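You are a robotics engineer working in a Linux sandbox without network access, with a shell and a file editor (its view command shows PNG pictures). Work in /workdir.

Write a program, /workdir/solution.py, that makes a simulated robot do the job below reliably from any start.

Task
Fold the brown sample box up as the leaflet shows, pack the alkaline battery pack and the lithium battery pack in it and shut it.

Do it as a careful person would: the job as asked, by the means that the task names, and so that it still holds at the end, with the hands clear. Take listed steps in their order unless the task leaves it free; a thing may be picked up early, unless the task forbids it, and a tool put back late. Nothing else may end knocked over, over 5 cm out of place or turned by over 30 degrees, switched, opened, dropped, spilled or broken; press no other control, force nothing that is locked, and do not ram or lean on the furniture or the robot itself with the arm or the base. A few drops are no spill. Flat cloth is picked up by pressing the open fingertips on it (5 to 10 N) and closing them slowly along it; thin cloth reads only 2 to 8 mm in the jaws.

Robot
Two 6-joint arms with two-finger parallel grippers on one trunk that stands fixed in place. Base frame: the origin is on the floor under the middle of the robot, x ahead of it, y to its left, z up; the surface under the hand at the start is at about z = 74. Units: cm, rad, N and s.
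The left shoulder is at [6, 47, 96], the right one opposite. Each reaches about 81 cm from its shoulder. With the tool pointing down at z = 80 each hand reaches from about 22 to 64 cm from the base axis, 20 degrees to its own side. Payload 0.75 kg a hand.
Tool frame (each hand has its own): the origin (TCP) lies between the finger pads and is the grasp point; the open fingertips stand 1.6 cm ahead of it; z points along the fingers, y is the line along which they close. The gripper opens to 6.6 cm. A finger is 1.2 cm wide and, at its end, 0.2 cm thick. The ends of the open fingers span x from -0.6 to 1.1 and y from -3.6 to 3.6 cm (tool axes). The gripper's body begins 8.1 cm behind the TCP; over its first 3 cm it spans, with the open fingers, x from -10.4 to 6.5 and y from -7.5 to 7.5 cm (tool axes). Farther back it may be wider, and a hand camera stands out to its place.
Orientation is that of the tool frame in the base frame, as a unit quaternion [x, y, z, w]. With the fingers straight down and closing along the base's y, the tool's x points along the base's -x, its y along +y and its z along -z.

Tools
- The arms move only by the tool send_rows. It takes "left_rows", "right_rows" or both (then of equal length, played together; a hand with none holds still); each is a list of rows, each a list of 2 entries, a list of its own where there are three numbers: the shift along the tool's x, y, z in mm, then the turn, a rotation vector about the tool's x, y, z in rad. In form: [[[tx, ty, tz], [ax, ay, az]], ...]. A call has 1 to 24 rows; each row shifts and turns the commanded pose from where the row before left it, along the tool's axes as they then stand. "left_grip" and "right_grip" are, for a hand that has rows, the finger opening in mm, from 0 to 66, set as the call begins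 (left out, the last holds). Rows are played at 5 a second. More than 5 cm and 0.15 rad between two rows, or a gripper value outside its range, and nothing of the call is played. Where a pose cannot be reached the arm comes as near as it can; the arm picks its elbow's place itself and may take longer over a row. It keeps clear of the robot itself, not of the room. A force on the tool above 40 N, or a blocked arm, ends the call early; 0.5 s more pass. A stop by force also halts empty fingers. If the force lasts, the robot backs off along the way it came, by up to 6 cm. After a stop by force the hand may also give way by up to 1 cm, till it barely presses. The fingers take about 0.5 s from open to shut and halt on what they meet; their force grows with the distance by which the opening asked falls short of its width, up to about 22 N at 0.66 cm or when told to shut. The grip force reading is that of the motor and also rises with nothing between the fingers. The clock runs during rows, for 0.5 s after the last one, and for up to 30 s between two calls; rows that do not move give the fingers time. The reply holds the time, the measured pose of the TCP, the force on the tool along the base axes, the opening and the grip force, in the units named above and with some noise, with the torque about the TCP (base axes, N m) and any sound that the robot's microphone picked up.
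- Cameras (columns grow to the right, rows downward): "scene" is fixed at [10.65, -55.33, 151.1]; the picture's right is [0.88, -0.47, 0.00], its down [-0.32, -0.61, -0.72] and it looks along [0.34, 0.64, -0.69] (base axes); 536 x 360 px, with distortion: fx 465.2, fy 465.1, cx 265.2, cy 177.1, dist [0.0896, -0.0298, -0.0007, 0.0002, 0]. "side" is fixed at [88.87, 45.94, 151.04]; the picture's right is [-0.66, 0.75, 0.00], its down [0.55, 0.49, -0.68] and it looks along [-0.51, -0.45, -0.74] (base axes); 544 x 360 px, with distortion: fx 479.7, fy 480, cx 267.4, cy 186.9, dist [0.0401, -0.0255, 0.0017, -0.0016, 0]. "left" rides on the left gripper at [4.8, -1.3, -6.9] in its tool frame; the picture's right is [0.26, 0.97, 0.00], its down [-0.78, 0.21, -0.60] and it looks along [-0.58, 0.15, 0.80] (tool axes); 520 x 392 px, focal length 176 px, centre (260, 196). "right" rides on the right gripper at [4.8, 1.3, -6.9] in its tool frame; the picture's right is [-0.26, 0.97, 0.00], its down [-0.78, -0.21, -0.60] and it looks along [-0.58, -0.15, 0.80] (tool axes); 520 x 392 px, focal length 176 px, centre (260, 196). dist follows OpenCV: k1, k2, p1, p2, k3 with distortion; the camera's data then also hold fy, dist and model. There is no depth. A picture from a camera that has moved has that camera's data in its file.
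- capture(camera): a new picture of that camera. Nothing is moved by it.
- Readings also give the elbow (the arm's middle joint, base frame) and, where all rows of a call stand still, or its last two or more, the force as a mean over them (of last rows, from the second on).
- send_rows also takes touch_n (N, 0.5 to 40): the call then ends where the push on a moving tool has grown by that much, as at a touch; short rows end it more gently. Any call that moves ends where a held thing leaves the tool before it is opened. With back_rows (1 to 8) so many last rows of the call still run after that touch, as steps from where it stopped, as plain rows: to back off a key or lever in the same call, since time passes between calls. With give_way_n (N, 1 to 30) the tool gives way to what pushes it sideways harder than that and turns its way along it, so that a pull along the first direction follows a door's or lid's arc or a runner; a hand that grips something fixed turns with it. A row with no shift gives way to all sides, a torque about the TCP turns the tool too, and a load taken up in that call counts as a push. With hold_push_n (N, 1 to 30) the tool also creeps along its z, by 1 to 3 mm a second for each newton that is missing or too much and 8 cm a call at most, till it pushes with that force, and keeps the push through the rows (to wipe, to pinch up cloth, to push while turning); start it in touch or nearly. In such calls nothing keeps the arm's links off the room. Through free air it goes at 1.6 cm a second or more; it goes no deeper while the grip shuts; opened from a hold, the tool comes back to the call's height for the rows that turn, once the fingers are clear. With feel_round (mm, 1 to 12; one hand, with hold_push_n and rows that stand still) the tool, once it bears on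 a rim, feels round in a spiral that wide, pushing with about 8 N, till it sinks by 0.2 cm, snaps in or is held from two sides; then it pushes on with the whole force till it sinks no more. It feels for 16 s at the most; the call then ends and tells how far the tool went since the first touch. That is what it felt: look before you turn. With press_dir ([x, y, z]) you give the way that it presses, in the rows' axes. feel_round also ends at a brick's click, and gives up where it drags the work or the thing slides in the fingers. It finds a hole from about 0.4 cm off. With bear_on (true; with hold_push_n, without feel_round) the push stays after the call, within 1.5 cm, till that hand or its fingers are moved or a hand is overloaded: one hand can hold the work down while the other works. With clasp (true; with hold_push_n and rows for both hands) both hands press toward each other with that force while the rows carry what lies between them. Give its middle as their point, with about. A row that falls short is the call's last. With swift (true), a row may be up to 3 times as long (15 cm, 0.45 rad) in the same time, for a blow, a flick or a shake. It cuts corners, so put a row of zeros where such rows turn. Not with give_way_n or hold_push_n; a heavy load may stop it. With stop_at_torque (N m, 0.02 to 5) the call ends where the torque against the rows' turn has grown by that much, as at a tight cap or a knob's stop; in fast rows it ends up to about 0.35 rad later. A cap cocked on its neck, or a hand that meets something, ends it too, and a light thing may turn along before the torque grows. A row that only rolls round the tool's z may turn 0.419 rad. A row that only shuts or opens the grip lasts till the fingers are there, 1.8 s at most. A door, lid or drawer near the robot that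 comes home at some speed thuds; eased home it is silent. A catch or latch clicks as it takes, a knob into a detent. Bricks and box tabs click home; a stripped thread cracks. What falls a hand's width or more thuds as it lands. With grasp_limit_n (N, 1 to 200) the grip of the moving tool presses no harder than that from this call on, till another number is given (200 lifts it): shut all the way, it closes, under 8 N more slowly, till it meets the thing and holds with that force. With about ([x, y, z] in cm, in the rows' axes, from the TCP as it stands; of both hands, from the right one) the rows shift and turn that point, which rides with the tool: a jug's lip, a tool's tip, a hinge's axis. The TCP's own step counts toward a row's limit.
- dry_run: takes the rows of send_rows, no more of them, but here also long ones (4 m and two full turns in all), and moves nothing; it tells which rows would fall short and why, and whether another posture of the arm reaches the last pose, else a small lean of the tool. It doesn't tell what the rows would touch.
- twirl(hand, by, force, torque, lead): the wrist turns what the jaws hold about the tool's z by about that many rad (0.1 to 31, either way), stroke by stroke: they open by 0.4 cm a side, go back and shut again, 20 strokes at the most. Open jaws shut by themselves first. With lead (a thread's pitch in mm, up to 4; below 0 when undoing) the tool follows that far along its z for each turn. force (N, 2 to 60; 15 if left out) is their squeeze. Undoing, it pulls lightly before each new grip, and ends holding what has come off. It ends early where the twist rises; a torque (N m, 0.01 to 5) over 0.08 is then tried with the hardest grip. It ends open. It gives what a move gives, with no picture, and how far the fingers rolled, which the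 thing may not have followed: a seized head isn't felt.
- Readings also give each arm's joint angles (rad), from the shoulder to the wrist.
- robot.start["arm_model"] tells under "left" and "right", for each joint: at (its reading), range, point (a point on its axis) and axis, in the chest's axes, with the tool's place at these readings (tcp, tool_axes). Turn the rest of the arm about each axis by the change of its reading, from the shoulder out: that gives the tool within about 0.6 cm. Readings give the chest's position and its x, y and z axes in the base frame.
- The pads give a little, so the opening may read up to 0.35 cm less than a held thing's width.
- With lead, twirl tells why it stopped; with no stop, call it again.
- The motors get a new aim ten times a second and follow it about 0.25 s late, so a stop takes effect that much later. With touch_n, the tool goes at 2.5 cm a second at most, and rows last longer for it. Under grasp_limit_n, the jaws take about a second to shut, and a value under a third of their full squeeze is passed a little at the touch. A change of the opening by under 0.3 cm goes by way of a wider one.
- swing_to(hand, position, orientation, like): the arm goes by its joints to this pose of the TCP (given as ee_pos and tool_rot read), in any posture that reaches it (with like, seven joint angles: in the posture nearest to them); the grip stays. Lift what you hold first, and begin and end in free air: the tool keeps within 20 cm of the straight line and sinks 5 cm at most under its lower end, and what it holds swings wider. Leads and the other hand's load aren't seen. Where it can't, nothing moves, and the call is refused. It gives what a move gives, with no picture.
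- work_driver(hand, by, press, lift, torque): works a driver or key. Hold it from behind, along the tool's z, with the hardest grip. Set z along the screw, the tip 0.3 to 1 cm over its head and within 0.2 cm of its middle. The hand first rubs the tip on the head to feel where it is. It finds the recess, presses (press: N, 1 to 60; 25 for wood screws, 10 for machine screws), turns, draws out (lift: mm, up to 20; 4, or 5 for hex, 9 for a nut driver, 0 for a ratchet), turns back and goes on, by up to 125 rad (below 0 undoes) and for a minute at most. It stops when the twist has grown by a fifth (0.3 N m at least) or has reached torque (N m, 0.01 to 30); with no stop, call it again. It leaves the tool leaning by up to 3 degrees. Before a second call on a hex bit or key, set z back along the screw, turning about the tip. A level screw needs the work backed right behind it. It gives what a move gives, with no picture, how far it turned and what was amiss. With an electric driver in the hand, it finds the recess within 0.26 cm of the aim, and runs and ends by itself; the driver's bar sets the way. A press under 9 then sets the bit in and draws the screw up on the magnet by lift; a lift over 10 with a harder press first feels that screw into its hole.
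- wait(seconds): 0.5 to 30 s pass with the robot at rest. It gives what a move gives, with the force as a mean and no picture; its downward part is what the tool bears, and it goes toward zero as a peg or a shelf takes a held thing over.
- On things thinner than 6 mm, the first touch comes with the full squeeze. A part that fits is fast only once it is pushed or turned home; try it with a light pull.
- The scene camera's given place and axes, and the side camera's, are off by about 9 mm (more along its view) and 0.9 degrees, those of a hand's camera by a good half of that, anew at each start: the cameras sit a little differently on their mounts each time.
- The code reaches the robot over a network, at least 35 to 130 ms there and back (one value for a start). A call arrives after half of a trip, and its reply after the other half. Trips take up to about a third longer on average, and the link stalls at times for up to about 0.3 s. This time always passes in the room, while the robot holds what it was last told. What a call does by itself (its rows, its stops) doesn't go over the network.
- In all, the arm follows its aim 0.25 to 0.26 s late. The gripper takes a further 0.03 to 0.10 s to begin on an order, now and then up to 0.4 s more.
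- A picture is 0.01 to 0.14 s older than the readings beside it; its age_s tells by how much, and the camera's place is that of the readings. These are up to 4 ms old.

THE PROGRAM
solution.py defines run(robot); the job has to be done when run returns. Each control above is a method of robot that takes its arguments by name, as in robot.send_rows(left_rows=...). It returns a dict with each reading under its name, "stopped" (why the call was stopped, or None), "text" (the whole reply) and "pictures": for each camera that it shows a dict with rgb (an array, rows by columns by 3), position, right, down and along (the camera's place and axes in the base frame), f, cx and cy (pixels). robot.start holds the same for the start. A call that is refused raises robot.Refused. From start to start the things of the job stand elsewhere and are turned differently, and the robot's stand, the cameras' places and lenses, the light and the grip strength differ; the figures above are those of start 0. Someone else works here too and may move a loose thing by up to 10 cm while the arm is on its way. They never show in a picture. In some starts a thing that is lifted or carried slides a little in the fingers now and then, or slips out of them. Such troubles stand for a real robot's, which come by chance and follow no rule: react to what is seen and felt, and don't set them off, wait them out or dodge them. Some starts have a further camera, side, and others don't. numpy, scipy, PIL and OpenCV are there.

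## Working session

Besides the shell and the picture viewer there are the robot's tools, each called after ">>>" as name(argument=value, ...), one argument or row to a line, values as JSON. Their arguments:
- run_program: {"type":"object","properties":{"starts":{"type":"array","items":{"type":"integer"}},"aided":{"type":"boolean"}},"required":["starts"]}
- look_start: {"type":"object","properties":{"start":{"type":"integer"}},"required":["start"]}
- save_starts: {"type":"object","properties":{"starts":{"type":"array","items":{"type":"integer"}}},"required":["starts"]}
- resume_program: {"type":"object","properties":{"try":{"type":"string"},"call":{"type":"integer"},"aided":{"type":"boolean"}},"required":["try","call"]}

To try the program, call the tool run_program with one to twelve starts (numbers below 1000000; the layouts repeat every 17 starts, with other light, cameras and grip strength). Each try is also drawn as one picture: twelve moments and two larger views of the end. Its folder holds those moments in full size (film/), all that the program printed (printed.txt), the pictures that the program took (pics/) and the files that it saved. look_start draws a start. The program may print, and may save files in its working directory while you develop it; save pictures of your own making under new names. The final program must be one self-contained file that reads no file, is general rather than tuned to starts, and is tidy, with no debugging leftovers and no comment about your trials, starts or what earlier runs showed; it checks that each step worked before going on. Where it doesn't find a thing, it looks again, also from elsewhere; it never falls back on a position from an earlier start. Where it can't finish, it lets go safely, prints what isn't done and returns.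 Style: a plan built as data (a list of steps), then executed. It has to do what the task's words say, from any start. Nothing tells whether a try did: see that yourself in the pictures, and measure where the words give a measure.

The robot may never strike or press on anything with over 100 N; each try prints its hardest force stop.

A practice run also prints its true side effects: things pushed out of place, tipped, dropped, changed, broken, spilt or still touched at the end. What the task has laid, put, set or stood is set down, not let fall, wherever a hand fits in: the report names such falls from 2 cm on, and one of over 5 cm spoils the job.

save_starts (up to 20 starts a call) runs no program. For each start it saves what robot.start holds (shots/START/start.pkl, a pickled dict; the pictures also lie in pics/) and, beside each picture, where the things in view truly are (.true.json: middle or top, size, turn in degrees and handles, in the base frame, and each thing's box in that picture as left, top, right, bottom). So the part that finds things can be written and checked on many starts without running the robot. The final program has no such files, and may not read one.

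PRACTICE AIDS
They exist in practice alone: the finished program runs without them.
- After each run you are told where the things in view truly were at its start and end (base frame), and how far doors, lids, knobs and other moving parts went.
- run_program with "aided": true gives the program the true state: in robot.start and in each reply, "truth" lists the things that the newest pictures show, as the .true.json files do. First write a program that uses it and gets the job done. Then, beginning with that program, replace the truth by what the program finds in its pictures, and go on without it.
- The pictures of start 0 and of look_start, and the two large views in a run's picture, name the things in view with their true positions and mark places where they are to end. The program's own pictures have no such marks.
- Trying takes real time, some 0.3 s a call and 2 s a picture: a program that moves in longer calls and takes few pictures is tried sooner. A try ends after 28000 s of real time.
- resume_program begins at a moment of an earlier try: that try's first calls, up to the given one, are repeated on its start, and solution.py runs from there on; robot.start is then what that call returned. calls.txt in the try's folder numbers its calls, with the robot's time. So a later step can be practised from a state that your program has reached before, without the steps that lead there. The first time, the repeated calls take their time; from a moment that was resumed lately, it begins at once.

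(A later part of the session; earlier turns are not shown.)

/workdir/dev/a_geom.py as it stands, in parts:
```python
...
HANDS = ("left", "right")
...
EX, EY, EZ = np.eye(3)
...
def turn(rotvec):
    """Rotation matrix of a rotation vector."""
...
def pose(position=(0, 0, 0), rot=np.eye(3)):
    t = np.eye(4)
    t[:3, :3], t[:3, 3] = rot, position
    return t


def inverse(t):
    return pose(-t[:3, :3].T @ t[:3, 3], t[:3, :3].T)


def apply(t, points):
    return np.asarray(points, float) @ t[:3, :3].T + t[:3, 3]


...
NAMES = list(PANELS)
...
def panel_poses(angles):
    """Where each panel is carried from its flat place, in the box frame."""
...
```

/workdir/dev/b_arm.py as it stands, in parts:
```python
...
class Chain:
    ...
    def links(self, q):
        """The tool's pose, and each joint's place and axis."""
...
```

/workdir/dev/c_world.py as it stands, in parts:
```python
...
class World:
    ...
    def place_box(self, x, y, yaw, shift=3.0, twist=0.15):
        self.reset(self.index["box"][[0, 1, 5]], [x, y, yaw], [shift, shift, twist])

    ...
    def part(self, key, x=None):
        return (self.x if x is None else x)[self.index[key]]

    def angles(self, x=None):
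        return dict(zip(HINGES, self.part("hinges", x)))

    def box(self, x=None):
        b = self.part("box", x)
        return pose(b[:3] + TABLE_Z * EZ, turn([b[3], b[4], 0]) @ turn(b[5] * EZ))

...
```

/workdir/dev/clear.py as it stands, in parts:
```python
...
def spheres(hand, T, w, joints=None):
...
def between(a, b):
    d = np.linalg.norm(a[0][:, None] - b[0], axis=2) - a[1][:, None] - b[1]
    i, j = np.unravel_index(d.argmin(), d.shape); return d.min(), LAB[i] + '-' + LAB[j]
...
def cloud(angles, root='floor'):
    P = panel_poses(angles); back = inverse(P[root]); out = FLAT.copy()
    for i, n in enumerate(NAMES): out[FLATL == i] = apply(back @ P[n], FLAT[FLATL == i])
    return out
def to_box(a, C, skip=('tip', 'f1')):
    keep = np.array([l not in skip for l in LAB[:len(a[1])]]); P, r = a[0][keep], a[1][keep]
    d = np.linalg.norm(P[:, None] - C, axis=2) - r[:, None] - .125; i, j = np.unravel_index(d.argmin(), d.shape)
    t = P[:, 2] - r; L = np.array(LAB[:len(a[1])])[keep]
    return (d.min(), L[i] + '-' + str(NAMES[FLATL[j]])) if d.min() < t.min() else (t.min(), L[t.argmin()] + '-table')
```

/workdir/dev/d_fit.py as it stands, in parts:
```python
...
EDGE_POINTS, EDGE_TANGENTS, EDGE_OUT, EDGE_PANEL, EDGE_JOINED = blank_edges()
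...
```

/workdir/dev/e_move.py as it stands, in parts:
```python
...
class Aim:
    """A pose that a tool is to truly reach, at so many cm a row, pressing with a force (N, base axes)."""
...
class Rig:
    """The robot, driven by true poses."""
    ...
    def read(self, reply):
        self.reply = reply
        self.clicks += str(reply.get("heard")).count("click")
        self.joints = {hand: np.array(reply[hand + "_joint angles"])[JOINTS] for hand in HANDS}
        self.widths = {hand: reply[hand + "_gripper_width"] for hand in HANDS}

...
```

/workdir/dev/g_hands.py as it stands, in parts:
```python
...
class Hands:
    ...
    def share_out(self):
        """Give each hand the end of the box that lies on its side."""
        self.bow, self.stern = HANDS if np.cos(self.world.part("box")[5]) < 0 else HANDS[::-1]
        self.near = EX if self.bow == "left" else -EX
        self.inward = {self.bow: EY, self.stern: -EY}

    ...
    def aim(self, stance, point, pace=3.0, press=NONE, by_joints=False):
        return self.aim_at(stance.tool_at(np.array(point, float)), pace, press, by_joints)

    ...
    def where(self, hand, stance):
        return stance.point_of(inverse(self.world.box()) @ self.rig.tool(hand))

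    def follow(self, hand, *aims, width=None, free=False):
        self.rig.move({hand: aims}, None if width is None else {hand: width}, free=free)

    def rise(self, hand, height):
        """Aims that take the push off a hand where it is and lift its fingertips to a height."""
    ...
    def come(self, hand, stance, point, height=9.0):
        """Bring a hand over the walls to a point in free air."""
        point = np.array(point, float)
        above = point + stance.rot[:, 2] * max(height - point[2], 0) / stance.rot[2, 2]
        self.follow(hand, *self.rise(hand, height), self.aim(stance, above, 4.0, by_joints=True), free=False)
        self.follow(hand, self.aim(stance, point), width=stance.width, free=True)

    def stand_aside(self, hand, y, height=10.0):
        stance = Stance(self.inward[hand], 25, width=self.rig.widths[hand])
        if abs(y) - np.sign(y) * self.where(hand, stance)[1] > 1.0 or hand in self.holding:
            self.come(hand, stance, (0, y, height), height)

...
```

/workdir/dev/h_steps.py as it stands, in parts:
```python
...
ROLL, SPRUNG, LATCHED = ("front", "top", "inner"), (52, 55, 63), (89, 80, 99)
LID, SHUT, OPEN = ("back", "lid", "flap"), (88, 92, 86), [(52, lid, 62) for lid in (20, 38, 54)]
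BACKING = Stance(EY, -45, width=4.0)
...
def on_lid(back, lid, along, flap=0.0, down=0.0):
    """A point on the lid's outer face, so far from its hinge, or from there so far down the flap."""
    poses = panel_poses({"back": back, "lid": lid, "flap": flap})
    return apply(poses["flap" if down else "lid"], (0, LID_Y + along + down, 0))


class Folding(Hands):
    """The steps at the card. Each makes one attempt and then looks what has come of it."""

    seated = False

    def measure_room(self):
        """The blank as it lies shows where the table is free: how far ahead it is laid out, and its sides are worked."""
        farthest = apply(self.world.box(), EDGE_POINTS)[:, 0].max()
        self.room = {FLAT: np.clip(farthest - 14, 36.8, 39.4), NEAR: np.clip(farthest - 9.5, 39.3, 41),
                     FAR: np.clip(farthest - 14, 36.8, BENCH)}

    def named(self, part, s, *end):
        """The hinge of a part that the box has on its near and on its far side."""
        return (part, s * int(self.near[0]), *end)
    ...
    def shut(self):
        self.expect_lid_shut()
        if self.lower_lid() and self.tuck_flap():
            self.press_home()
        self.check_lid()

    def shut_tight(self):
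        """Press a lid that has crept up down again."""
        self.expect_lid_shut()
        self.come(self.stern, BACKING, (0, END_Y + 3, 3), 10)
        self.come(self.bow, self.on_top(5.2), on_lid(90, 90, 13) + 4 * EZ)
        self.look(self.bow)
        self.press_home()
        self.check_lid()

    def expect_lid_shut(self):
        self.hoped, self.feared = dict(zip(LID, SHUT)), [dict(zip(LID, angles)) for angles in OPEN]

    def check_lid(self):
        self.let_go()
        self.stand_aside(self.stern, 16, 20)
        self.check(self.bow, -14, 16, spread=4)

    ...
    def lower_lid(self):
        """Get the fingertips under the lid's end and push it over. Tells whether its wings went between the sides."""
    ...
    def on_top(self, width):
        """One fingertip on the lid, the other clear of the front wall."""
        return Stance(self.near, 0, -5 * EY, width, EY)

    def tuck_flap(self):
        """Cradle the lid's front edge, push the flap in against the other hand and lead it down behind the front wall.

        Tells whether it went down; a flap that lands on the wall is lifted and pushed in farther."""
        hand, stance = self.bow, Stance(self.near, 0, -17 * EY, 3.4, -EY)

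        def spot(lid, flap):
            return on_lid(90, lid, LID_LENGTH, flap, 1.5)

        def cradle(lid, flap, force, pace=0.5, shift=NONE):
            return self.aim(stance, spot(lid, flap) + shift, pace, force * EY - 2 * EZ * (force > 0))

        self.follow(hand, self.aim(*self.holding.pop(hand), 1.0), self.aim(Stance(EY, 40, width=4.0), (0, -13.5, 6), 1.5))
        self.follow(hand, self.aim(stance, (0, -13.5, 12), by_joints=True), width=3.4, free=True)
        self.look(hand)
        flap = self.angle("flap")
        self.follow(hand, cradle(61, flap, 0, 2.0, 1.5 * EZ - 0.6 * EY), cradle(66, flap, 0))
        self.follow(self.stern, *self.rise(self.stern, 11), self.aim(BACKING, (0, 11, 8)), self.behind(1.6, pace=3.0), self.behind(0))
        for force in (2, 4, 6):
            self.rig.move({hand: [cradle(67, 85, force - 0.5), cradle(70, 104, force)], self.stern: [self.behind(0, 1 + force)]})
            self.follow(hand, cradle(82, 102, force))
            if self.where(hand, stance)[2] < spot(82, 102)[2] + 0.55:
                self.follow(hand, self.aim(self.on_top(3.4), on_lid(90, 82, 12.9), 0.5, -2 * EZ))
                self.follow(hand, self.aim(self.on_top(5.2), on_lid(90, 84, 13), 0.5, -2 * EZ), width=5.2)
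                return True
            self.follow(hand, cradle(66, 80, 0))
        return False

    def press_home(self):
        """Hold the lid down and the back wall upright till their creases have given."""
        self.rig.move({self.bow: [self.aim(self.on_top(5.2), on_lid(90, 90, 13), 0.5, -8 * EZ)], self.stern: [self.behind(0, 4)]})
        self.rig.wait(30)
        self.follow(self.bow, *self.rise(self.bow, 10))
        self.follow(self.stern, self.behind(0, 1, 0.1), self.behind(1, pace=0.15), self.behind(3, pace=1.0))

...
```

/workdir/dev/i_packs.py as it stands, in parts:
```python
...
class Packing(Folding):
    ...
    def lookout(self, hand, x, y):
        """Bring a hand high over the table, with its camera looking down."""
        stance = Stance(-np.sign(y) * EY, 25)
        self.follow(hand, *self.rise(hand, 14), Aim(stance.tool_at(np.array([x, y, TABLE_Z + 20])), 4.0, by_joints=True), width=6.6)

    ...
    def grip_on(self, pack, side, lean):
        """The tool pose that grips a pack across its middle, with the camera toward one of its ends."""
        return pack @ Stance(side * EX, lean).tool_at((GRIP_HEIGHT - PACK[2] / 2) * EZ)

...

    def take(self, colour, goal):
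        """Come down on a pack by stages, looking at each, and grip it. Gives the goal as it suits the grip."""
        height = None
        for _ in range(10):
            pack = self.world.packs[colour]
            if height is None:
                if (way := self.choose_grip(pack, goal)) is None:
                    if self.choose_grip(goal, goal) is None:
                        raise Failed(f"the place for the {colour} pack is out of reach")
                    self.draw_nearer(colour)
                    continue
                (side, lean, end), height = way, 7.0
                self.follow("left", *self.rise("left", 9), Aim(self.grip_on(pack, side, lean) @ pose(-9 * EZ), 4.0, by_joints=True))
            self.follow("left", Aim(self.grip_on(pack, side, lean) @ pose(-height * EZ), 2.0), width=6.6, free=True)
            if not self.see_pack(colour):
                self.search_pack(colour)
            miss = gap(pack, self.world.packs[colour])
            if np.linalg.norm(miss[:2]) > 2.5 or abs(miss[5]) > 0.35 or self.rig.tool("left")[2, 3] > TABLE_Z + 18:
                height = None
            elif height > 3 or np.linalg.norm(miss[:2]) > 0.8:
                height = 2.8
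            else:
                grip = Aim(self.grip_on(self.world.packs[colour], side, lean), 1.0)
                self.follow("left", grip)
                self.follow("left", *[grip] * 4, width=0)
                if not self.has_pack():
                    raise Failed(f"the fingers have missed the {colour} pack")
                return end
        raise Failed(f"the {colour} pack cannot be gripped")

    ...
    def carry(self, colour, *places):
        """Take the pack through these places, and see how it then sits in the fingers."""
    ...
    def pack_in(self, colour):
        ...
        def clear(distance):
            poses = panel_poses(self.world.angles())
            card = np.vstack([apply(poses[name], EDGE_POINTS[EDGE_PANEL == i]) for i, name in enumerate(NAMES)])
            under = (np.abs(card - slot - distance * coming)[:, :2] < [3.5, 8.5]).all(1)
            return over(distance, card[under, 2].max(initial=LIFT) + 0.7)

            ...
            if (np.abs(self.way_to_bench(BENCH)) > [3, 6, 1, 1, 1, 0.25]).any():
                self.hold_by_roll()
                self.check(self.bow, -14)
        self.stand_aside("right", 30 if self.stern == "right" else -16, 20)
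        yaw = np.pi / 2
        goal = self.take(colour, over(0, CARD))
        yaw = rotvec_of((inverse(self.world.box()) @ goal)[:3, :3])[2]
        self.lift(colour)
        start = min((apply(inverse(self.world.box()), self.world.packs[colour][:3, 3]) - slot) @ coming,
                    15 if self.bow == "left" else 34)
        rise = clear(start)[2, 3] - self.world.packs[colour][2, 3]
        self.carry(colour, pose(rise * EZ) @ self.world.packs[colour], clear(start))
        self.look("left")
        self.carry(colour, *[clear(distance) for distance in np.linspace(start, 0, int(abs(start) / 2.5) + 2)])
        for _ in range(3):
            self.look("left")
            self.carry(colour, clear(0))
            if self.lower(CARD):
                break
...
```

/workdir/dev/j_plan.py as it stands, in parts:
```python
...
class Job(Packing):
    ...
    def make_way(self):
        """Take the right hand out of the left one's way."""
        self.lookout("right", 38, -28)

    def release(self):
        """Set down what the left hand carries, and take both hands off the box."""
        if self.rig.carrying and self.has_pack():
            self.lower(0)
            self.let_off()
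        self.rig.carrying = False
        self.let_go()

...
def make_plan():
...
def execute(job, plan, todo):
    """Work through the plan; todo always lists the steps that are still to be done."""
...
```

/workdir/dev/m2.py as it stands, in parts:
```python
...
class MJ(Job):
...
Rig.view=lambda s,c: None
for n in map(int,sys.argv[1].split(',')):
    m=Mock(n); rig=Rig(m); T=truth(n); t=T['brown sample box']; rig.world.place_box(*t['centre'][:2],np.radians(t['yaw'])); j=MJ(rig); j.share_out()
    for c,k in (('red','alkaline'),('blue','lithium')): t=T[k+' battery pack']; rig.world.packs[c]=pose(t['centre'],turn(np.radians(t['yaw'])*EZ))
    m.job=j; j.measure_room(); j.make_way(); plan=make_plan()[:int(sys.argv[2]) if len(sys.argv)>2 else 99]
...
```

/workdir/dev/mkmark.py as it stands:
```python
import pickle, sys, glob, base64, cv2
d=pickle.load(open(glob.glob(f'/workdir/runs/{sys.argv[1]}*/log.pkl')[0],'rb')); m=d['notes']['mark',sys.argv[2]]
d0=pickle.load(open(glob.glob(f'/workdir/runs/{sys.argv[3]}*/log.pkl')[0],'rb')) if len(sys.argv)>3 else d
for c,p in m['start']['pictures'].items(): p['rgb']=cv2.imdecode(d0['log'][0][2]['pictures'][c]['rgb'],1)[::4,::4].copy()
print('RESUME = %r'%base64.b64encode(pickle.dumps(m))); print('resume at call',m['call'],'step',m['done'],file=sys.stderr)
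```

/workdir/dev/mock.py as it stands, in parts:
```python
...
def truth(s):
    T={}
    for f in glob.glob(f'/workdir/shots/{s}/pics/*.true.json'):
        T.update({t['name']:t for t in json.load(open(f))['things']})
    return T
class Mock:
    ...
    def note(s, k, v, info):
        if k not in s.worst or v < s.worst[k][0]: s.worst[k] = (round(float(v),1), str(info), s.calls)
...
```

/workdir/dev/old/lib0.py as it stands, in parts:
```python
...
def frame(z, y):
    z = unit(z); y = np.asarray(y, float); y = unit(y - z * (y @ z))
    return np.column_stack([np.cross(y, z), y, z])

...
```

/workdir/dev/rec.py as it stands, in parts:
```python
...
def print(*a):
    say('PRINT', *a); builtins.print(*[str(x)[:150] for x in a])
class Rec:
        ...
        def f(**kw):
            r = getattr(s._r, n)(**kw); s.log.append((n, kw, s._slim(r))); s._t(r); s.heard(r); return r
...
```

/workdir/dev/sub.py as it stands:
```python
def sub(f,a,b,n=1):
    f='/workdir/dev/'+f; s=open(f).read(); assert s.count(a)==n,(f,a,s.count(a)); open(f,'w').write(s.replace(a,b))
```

```bash
cd /workdir/dev; python3 - <<'E'
from sub import *
h='h_steps.py'
sub(h,'''            self.follow(hand, cradle(82, 102, force))
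            if self.where(hand, stance)[2] < spot(82, 102)[2] + 0.55:
                self.follow(hand, self.aim(self.on_top(3.4), on_lid(90, 82, 12.9), 0.5, -2 * EZ))
''','''            self.follow(hand, cradle(80, 102, force))
            self.follow(hand, self.aim(self.on_top(3.4), on_lid(90, 82, 11.4), 0.4, -2 * EZ))
            if self.where(hand, self.on_top(3.4))[2] < on_lid(90, 82, 11.4)[2] + 0.7:
                self.follow(hand, self.aim(self.on_top(3.4), on_lid(90, 82, 12.9), 0.5, -2 * EZ))
''')
sub(h,'''LID, SHUT, OPEN = ("back", "lid", "flap"), (88, 92, 86), [(52, lid, 62) for lid in (20, 38, 54)]''',
'''LID, SHUT = ("back", "lid", "flap"), (88, 92, 86)''')
sub(h,'''    seated = False

    def measure''','''    seated, lid_set = False, 0

    def measure''')
sub(h,'''        self.expect_lid_shut()
        if self.lower_lid() and self.tuck_flap():
            self.press_home()
        self.check_lid()
''','''        self.expect_lid_shut(20)
        if self.lower_lid():
            self.expect_lid_shut(36)
            if self.tuck_flap():
                self.press_home()
        self.check_lid()
''')
sub(h,'''        self.expect_lid_shut()
        self.come(self.stern, BACKING''','''        self.come(self.stern, BACKING''')
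sub(h,'''    def expect_lid_shut(self):
        self.hoped, self.feared = dict(zip(LID, SHUT)), [dict(zip(LID, angles)) for angles in OPEN]
''','''    def expect_lid_shut(self, lid_set):
        """A lid that does not stay shut springs back as far as its crease has taken a set."""
        self.lid_set = max(self.lid_set, lid_set)
        self.hoped, self.feared = dict(zip(LID, SHUT)), [dict(zip(LID, (52, self.lid_set, 62)))]
''')
sub(h,'''till their creases have given."""
''','''till their creases have given."""
        self.expect_lid_shut(52)
''')
p='i_packs.py'
sub(p,'''        height = None
        for _ in range(10):''','''        height, over = None, max(self.card()[:, 2].max() + 3, 9)
        for _ in range(10):''')
sub(p,'''*self.rise("left", 9), Aim(self.grip_on(pack, side, lean) @ pose(-9 * EZ), 4.0, by_joints=True))''',
'''*self.rise("left", over), Aim(self.grip_on(pack, side, lean) @ pose(-over * EZ), 4.0, by_joints=True))''')
sub(p,'''    def take(self, colour, goal):''','''    def card(self):
        """Points along the card's edges as it is folded now, in the box frame."""
        poses = panel_poses(self.world.angles())
        return np.vstack([apply(poses[name], EDGE_POINTS[EDGE_PANEL == i]) for i, name in enumerate(NAMES)])

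    def take(self, colour, goal):''')
sub(p,'''            poses = panel_poses(self.world.angles())
            card = np.vstack([apply(poses[name], EDGE_POINTS[EDGE_PANEL == i]) for i, name in enumerate(NAMES)])
            under =''','''            card = self.card()
            under =''')
sub(p,'''        start = min((apply(inverse(self.world.box()), self.world.packs[colour][:3, 3]) - slot) @ coming,
                    15 if self.bow == "left" else 34)
''','''        distance = (apply(inverse(self.world.box()), self.world.packs[colour][:3, 3]) - slot) @ coming
        start = min(distance, 15) if self.bow == "left" or distance < 20 else 34
        if start > distance:
            self.carry(colour, pose((start - distance) * EY) @ self.world.packs[colour])
''')
E
python3 m2.py 0,5,16 2>&1 | cut -c1-150
```

```text
   grip (-1, 0)0 park() t=22 hands:33.1
   grip (1, 0)0 park() t=37 hands:46.8
0 bring() t=58 hands:11.4
0 loosen(1,) t=111 llim:9.4([ 36.  61.  53.  31.  59. -67.]#41) hands:5.4
0 loosen(-1,) t=161 rlim:9.2([ 42.  61.  52.  23.  53. 120.]#58) hands:3.9
0 stand_up(-1,) t=202 llim:10.7([ 36.  59.  54.  29.  62. -65.]#74) hands:2.1(br2-cam#77)
0 stand_up(1,) t=247 lwrist:13.2 hands:3.5 rbox:1.1(f3-('side', -1)#83)
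0 turn_ear(1, -1) t=275 hands:4.1 lbox:1.2(f3-('ear', 1, -1)#99)
0 turn_ear(1, 1) t=312 hands:4.1 rbox:1.4(f3-('ear', 1, 1)#113)
0 turn_ear(-1, 1) t=343 hands:2.5 lbox:1.0(f3-('ear', 1, -1)#119) rbox:1.2(f3-('ear', -1, 1)#124)
0 turn_ear(-1, -1) t=381 hands:2.5 lbox:1.4(f3-('ear', -1, -1)#139)
0 square_side(1,) t=405 lwrist:14.9 hands:5.4
0 square_side(-1,) t=422 hands:4.4
0 lever_up(-1,) t=455 hands:7.8 rbox:0.8(f3-('ear', 1, 1)#165)
0 raise_front() t=482 hands:4.9 rbox:1.0(f3-('ear', 1, 1)#176)
0 crimp_top() t=511 hands:4.3 lbox:0.4(f3-inner#193) rbox:1.0(f3-('ear', -1, 1)#184)
0 set_front() t=543 hands:5.7 lbox:0.7(f3-inner#201) rbox:1.3(f3-('ear', -1, 1)#197)
0 lock_front() t=633 hands:4.2 lbox:-1.6(f3-inner#242) rbox:1.3(f3-('ear', -1, 1)#207)
0 lever_up(1,) t=662 hands:7.6 lbox:1.3(f3-top#266) rbox:1.3(f3-('ear', -1, 1)#253)
0 raise_back() t=696 hands:4.1
0 press_roll() t=710 hands:26.3
0 twist_wing(1,) t=749 hands:13.8 lbox:1.0(f3-('side', -1)#288) rbox:-1.6(f3-flap#296)
0 twist_wing(-1,) t=788 hands:6.7 lbox:0.8(f3-('side', 1)#302)
0 crimp_flap() t=817 hands:6.9 rbox:-2.1(f3-lid#322)
   grip (-1, 0)0 pack_in('red',) t=841 hands:18.5
   grip (1, 0)0 pack_in('blue',) t=864 lreach:2.6 llim:10.0([ 52.  60.  48.  -0.  72. -38.]#351) hands:18.2
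0 shut() t=965 lreach:2.6 hands:1.8(f1-tip#369) lbox:-2.1(f3-lid#375) rbox:-0.3(f3-flap#361)
   grip (-1, 0)5 park() t=21 hands:7.8
   grip (-1, 0)5 park() t=38 hands:37.1
5 bring() t=58 hands:11.6
5 loosen(1,) t=111 lplate:2.5 hands:5.4
5 loosen(-1,) t=163 llim:11.0([ 42.  59.  55.  24.  51. 119.]#64) rplate:2.5 hands:3.9
5 stand_up(-1,) t=205 hands:2.1(cam-br2#77)
5 stand_up(1,) t=249 rwrist:11.5 rplate:2.8 hands:3.5 lbox:1.4(f3-('side', 1)#83)
5 turn_ear(1, -1) t=277 rwrist:13.4 hands:4.1 rbox:1.2(f3-('ear', -1, -1)#99)
5 turn_ear(1, 1) t=314 lwrist:14.9 hands:4.1 lbox:1.4(f3-('ear', -1, 1)#113)
5 turn_ear(-1, 1) t=345 hands:2.5 lbox:1.2(f3-('ear', 1, 1)#124) rbox:0.9(f3-('ear', -1, -1)#119)
5 turn_ear(-1, -1) t=382 hands:2.5 rbox:1.4(f3-('ear', 1, -1)#139)
5 square_side(1,) t=409 rwrist:14.9 hands:5.4 lbox:1.2(f3-('ear', 1, 1)#145)
5 square_side(-1,) t=426 hands:4.4
5 lever_up(-1,) t=459 hands:7.8 lbox:0.8(f3-('ear', -1, 1)#166)
5 raise_front() t=486 hands:4.9 lbox:1.0(f3-('ear', -1, 1)#177)
5 crimp_top() t=515 hands:4.3 lbox:1.0(f3-('ear', 1, 1)#185) rbox:0.4(f3-inner#194)
5 set_front() t=547 hands:5.7 lbox:1.3(f3-('ear', 1, 1)#198) rbox:0.7(f3-inner#202)
5 lock_front() t=637 hands:4.2 lbox:1.3(f3-('ear', 1, 1)#208) rbox:-1.6(f3-inner#243)
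5 lever_up(1,) t=666 hands:7.6 lbox:1.3(f3-('ear', 1, 1)#254) rbox:1.3(f3-top#267)
5 raise_back() t=699 hands:4.1
5 press_roll() t=714 hands:26.3
5 twist_wing(1,) t=752 hands:13.8 lbox:-1.6(f3-flap#297)
5 twist_wing(-1,) t=792 hands:6.7 rbox:0.7(f3-('side', -1)#303)
5 crimp_flap() t=820 hands:6.9 lbox:-2.1(f3-lid#323) rbox:0.9(f3-('side', 1)#318)
   grip (-1, 0)5 pack_in('red',) t=849 hands:5.1
   grip (-1, 15)5 pack_in('blue',) t=873 lreach:2.5 hands:5.1
5 shut() t=972 hands:1.8(tip-f1#372) lbox:-0.3(f3-flap#364) rbox:-2.1(f3-lid#378)
   grip (1, 0)16 park() t=18 hands:21.9
   grip None   grip (-1, 0)   grip (1, 0)16 park() t=52 hands:31.1
16 bring() t=75 hands:12.6
16 loosen(1,) t=128 rplate:2.5 hands:5.4
16 loosen(-1,) t=180 rlim:10.9([ 42.  59.  55.  24.  51. 119.]#65) lplate:2.5 hands:3.9
16 stand_up(-1,) t=221 hands:2.1(br2-cam#84)
16 stand_up(1,) t=266 lwrist:12.0 hands:3.5 rbox:1.1(f3-('side', -1)#90)
16 turn_ear(1, -1) t=294 lwrist:13.9 hands:4.1 lbox:1.2(f3-('ear', 1, -1)#106)
16 turn_ear(1, 1) t=330 hands:4.1 rbox:1.4(f3-('ear', 1, 1)#120)
16 turn_ear(-1, 1) t=361 hands:2.5 lbox:1.0(f3-('ear', 1, -1)#126) rbox:1.2(f3-('ear', -1, 1)#131)
16 turn_ear(-1, -1) t=399 hands:2.5 lbox:1.4(f3-('ear', -1, -1)#146)
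16 square_side(1,) t=426 lwrist:14.9 hands:5.4 rbox:1.2(f3-('ear', -1, 1)#152)
16 square_side(-1,) t=442 hands:4.4
16 lever_up(-1,) t=475 hands:7.8 rbox:0.8(f3-('ear', 1, 1)#173)
16 raise_front() t=503 hands:4.9 rbox:1.0(f3-('ear', 1, 1)#184)
16 crimp_top() t=531 hands:4.3 lbox:0.4(f3-inner#201) rbox:1.0(f3-('ear', -1, 1)#192)
16 set_front() t=563 hands:5.7 lbox:0.7(f3-inner#209) rbox:1.3(f3-('ear', -1, 1)#205)
16 lock_front() t=653 hands:4.2 lbox:-1.6(f3-inner#250) rbox:1.3(f3-('ear', -1, 1)#215)
16 lever_up(1,) t=683 hands:7.6 lbox:1.3(f3-top#274) rbox:1.3(f3-('ear', -1, 1)#261)
16 raise_back() t=716 hands:4.1
16 press_roll() t=730 hands:26.3
16 twist_wing(1,) t=769 hands:13.8 rbox:-1.6(f3-flap#304)
16 twist_wing(-1,) t=809 hands:6.7 lbox:0.8(f3-('side', 1)#310)
16 crimp_flap() t=837 hands:6.9 lbox:0.9(f3-('side', -1)#325) rbox:-2.1(f3-lid#330)
   grip (1, 0)16 pack_in('red',) t=862 hands:18.5
   grip (1, 0)16 pack_in('blue',) t=885 lreach:2.6 llim:10.1([ 52.  60.  48.  -0.  72. -38.]#359) hands:18.2
16 shut() t=986 lreach:2.6 hands:1.8(f1-tip#377) lbox:-2.1(f3-lid#383) rbox:-0.3(f3-flap#369)
```

```bash
cd /workdir/dev; cat clear.py | head -50; cat > m3.py <<'E'
# m3.py layouts mode : free-travel clearance incl. fingertips; mode 0 plain, 1 every step twice, 2 recover before every step, 3 skip squares
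exec(open('m2.py').read().split("for n in map")[0])
mode=int(sys.argv[2])
_move=Rig.move
def move(s,aims,grips=None,free=False,**o):
    s.robot.travel=[h for h,a in aims.items() if a and a[-1].by_joints]; _move(s,aims,grips,free,**o); s.robot.travel=[]
Rig.move=move
_check=Mock.check
def check(s):
    if s.job is None: return
    w=s.job.world; B=inverse(w.box()); S={}
    for h in HANDS:
        T,P,_=s.ch[h].links(s.q[h]); S[h]=spheres(h,B@T,s.w[h],apply(B,P))
    s.note('hands',*between(S['left'],S['right']))
    for h in getattr(s,'travel',[]):
        if S[h][0][:,2].min()>4.4: s.note(h[0]+'box',*to_box(S[h],cloud(w.angles()),()))
Mock.check=check
def rep(m,name):
    bad={k:v for k,v in m.worst.items() if v[0]<(1.8 if k=='hands' else 1.0)}
    if bad: print(name,bad)
    m.worst={}
MJ.choose_grip=Job.choose_grip
for n in map(int,sys.argv[1].split(',')):
    m=Mock(n); rig=Rig(m); T=truth(n); t=T['brown sample box']; rig.world.place_box(*t['centre'][:2],np.radians(t['yaw'])); j=MJ(rig); j.share_out()
    for c,k in (('red','alkaline'),('blue','lithium')): t=T[k+' battery pack']; rig.world.packs[c]=pose(t['centre'],turn(np.radians(t['yaw'])*EZ))
    m.job=j; j.measure_room(); j.make_way(); plan=make_plan()
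    for st in plan:
        def action(job,f=st.action):
            name=f'{n} '+f[0].__name__+str(f[1:])
            if mode==2:
                job.release()
                for h,y in (('left',16),('right',-16)): job.lookout(h,40,y)
                rep(m,name+' recover')
            if mode==1 and f[0].__name__ not in ('park','pack_in','bring'):
                x=job.world.x.copy(); keep=job.check; hinges=job.world.part('hinges').copy()
                def undone(hand,y,height=10.,spread=0):
                    job.stand_aside(hand,y,height); job.world.x[job.world.index['hinges']]=hinges
                job.check=undone; getattr(job,f[0].__name__)(*f[1:]); del job.check; rep(m,name+' first')
            getattr(job,f[0].__name__)(*f[1:]); rep(m,name)
        st.action=(action,)
    try: execute(j,plan,[])
    except Failed as e: print('FAILED',e)
E
(python3 m3.py 0,5 0 > /tmp/m0.txt 2>&1; python3 m3.py 0,5 2 > /tmp/m2.txt 2>&1) & python3 m3.py 0,5 1 > /tmp/m1.txt 2>&1; wait; tail -n 40 /tmp/m0.txt /tmp/m1.txt /tmp/m2.txt | cut -c1-170
```

```text
from devlib import *
def spheres(hand, T, w, joints=None):
    s = 1 if hand == 'right' else -1
    S = []
    for k in (1, -1):
        S += [(0.25, k*(w/2+.1), 1.2, .5), (0.2, k*(w/2+.55), -.3, 1.0), (0, k*(w/2+1), -2.5, 1.6), (0, k*(w/2+1.4), -5, 2.2)]
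    S += [(0, y, -10, 2.6) for y in (-5.2, -2.6, 0, 2.6, 5.2)] + [(-5, 0, -11, 2.6), (-8.1, 0, -10, 2.6), (4.6, 1.3*s, -8.7, 2.5), (0, 0, -13.5, 3.5), (0, 0, -17, 3.3), (0,0,-20.5,3.2)]
    S = np.array(S); P = apply(T, S[:, :3]); r = S[:, 3]
    if joints is not None:
        f = np.linspace(joints[4], joints[2], 7)[1:]; P = np.vstack([P, f]); r = np.r_[r, [3.2]*6]
    return P, r
LAB = ['tip','f1','f2','f3']*2 + ['rail']*5 + ['br1','br2','cam','body','body','wrist'] + ['arm']*6
def between(a, b):
    d = np.linalg.norm(a[0][:, None] - b[0], axis=2) - a[1][:, None] - b[1]
    i, j = np.unravel_index(d.argmin(), d.shape); return d.min(), LAB[i] + '-' + LAB[j]
gy, gx = np.nonzero(LABELS[::10, ::10] >= 0); FLAT = np.c_[gx/2-14, gy/2-18, gx*0+.125]; FLATL = LABELS[::10, ::10][gy, gx]
def cloud(angles, root='floor'):
    P = panel_poses(angles); back = inverse(P[root]); out = FLAT.copy()
    for i, n in enumerate(NAMES): out[FLATL == i] = apply(back @ P[n], FLAT[FLATL == i])
    return out
def to_box(a, C, skip=('tip', 'f1')):
    keep = np.array([l not in skip for l in LAB[:len(a[1])]]); P, r = a[0][keep], a[1][keep]
    d = np.linalg.norm(P[:, None] - C, axis=2) - r[:, None] - .125; i, j = np.unravel_index(d.argmin(), d.shape)
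    t = P[:, 2] - r; L = np.array(LAB[:len(a[1])])[keep]
    return (d.min(), L[i] + '-' + str(NAMES[FLATL[j]])) if d.min() < t.min() else (t.min(), L[t.argmin()] + '-table')
==> /tmp/m0.txt <==
0 crimp_flap() {'rbox': (-0.4, 'tip-flap', 326)}
5 crimp_flap() {'lbox': (-0.4, 'tip-flap', 327)}

==> /tmp/m1.txt <==
0 crimp_flap() first {'rbox': (-0.4, 'tip-flap', 582)}
0 crimp_flap() {'rbox': (-0.4, 'tip-flap', 592)}
5 crimp_flap() first {'lbox': (-0.4, 'tip-flap', 583)}
5 crimp_flap() {'lbox': (-0.4, 'tip-flap', 593)}

==> /tmp/m2.txt <==
0 crimp_flap() {'rbox': (-0.4, 'tip-flap', 442)}
5 crimp_flap() {'lbox': (-0.4, 'tip-flap', 444)}
```

```bash
cd /workdir/dev; ls -la; wc -l [a-z]_*.py; cat build.sh
```

```text
total 332
drwxr-xr-x 3 agent agent  4096 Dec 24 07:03 .
drwxr-xr-x 9 agent agent  4096 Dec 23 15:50 ..
-rw-r--r-- 1 agent agent  4484 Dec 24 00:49 a_geom.py
-rw-r--r-- 1 agent agent   525 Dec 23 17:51 an8.py
-rw-r--r-- 1 agent agent   724 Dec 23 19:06 an9.py
-rw-r--r-- 1 agent agent  2408 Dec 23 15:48 b_arm.py
-rwxr-xr-x 1 agent agent   294 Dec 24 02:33 build.sh
-rw-r--r-- 1 agent agent  9928 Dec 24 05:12 c_world.py
-rw-r--r-- 1 agent agent  1676 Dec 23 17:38 clear.py
-rw-r--r-- 1 agent agent  1091 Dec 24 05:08 col.py
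-rw-r--r-- 1 agent agent  1176 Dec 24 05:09 col2.py
-rw-r--r-- 1 agent agent  1410 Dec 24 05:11 col3.py
-rw-r--r-- 1 agent agent 17626 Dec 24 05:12 d_fit.py
-rw-r--r-- 1 agent agent  1789 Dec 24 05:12 devlib.py
-rw-r--r-- 1 agent agent  9168 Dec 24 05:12 e_move.py
-rw-r--r-- 1 agent agent  1580 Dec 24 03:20 ev.py
-rw-r--r-- 1 agent agent  1821 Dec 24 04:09 ev2.py
-rw-r--r-- 1 agent agent  1410 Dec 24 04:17 ev3.py
-rw-r--r-- 1 agent agent   522 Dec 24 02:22 fr.py
-rw-r--r-- 1 agent agent 11229 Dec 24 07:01 g_hands.py
-rw-r--r-- 1 agent agent   285 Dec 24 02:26 gw.py
-rw-r--r-- 1 agent agent 26137 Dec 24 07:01 h_steps.py
-rw-r--r-- 1 agent agent   575 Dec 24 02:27 hg.py
-rw-r--r-- 1 agent agent 11710 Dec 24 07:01 i_packs.py
-rw-r--r-- 1 agent agent  6700 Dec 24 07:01 j_plan.py
-rwxr-xr-x 1 agent agent   141 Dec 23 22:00 l2.sh
-rwxr-xr-x 1 agent agent   192 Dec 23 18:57 lg.sh
-rw-r--r-- 1 agent agent   930 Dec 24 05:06 lidst.py
-rw-r--r-- 1 agent agent   663 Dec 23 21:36 m1.py
-rw-r--r-- 1 agent agent  1520 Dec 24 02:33 m2.py
-rw-r--r-- 1 agent agent  2235 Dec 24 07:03 m3.py
-rw-r--r-- 1 agent agent   504 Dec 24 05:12 mkmark.py
-rw-r--r-- 1 agent agent  3351 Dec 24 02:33 mock.py
-rw-r--r-- 1 agent agent   939 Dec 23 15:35 mont.py
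-rw-r--r-- 1 agent agent   831 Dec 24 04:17 mv.py
-rw-r--r-- 1 agent agent  1392 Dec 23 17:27 o1.py
-rw-r--r-- 1 agent agent  1412 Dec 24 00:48 o2.py
-rw-r--r-- 1 agent agent   883 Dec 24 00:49 o3.py
drwxr-xr-x 7 agent agent  4096 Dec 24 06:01 old
-rw-r--r-- 1 agent agent   803 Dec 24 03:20 ov.py
-rw-r--r-- 1 agent agent   721 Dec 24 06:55 pin.py
-rw-r--r-- 1 agent agent   888 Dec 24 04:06 pk.py
-rw-r--r-- 1 agent agent  1537 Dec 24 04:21 pk2.py
-rw-r--r-- 1 agent agent  3119 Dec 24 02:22 rec.py
-rw-r--r-- 1 agent agent   707 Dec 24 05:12 shares.py
-rwxr-xr-x 1 agent agent   258 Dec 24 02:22 st.sh
-rw-r--r-- 1 agent agent   136 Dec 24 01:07 sub.py
-rw-r--r-- 1 agent agent   820 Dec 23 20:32 t1.py
-rw-r--r-- 1 agent agent   298 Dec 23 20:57 t2.py
-rw-r--r-- 1 agent agent   284 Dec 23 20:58 t3.py
-rw-r--r-- 1 agent agent   894 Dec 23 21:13 t4.py
-rw-r--r-- 1 agent agent   978 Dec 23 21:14 t5.py
-rw-r--r-- 1 agent agent   388 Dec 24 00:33 t6.py
-rw-r--r-- 1 agent agent   450 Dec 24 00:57 t7.py
-rw-r--r-- 1 agent agent   555 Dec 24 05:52 tuck.py
-rw-r--r-- 1 agent agent  1514 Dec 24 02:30 tw.py
-rw-r--r-- 1 agent agent  1331 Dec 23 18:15 x10.py
-rw-r--r-- 1 agent agent  2561 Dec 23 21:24 x11.py
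-rw-r--r-- 1 agent agent  2057 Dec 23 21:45 x12.py
-rw-r--r-- 1 agent agent   627 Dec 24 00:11 x8.py
-rw-r--r-- 1 agent agent  3174 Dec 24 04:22 xinj.py
-rw-r--r-- 1 agent agent  5387 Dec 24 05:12 xlib.py
  147 a_geom.py
   53 b_arm.py
  208 c_world.py
  321 d_fit.py
  181 e_move.py
  218 g_hands.py
  499 h_steps.py
  223 i_packs.py
  138 j_plan.py
 1988 total
#!/bin/bash
# usage: [R="run mark"] build.sh files...
cd /workdir/dev; cat [a-z]_*.py rec.py "$@" > ../solution.py
if [ -n "$R" ]; then python3 mkmark.py $R >> ../solution.py; fi
echo "STOP = ${STOP:-99}; FIRST = ${FIRST:-None}; $X" >> ../solution.py
python3 -m py_compile ../solution.py; date
```

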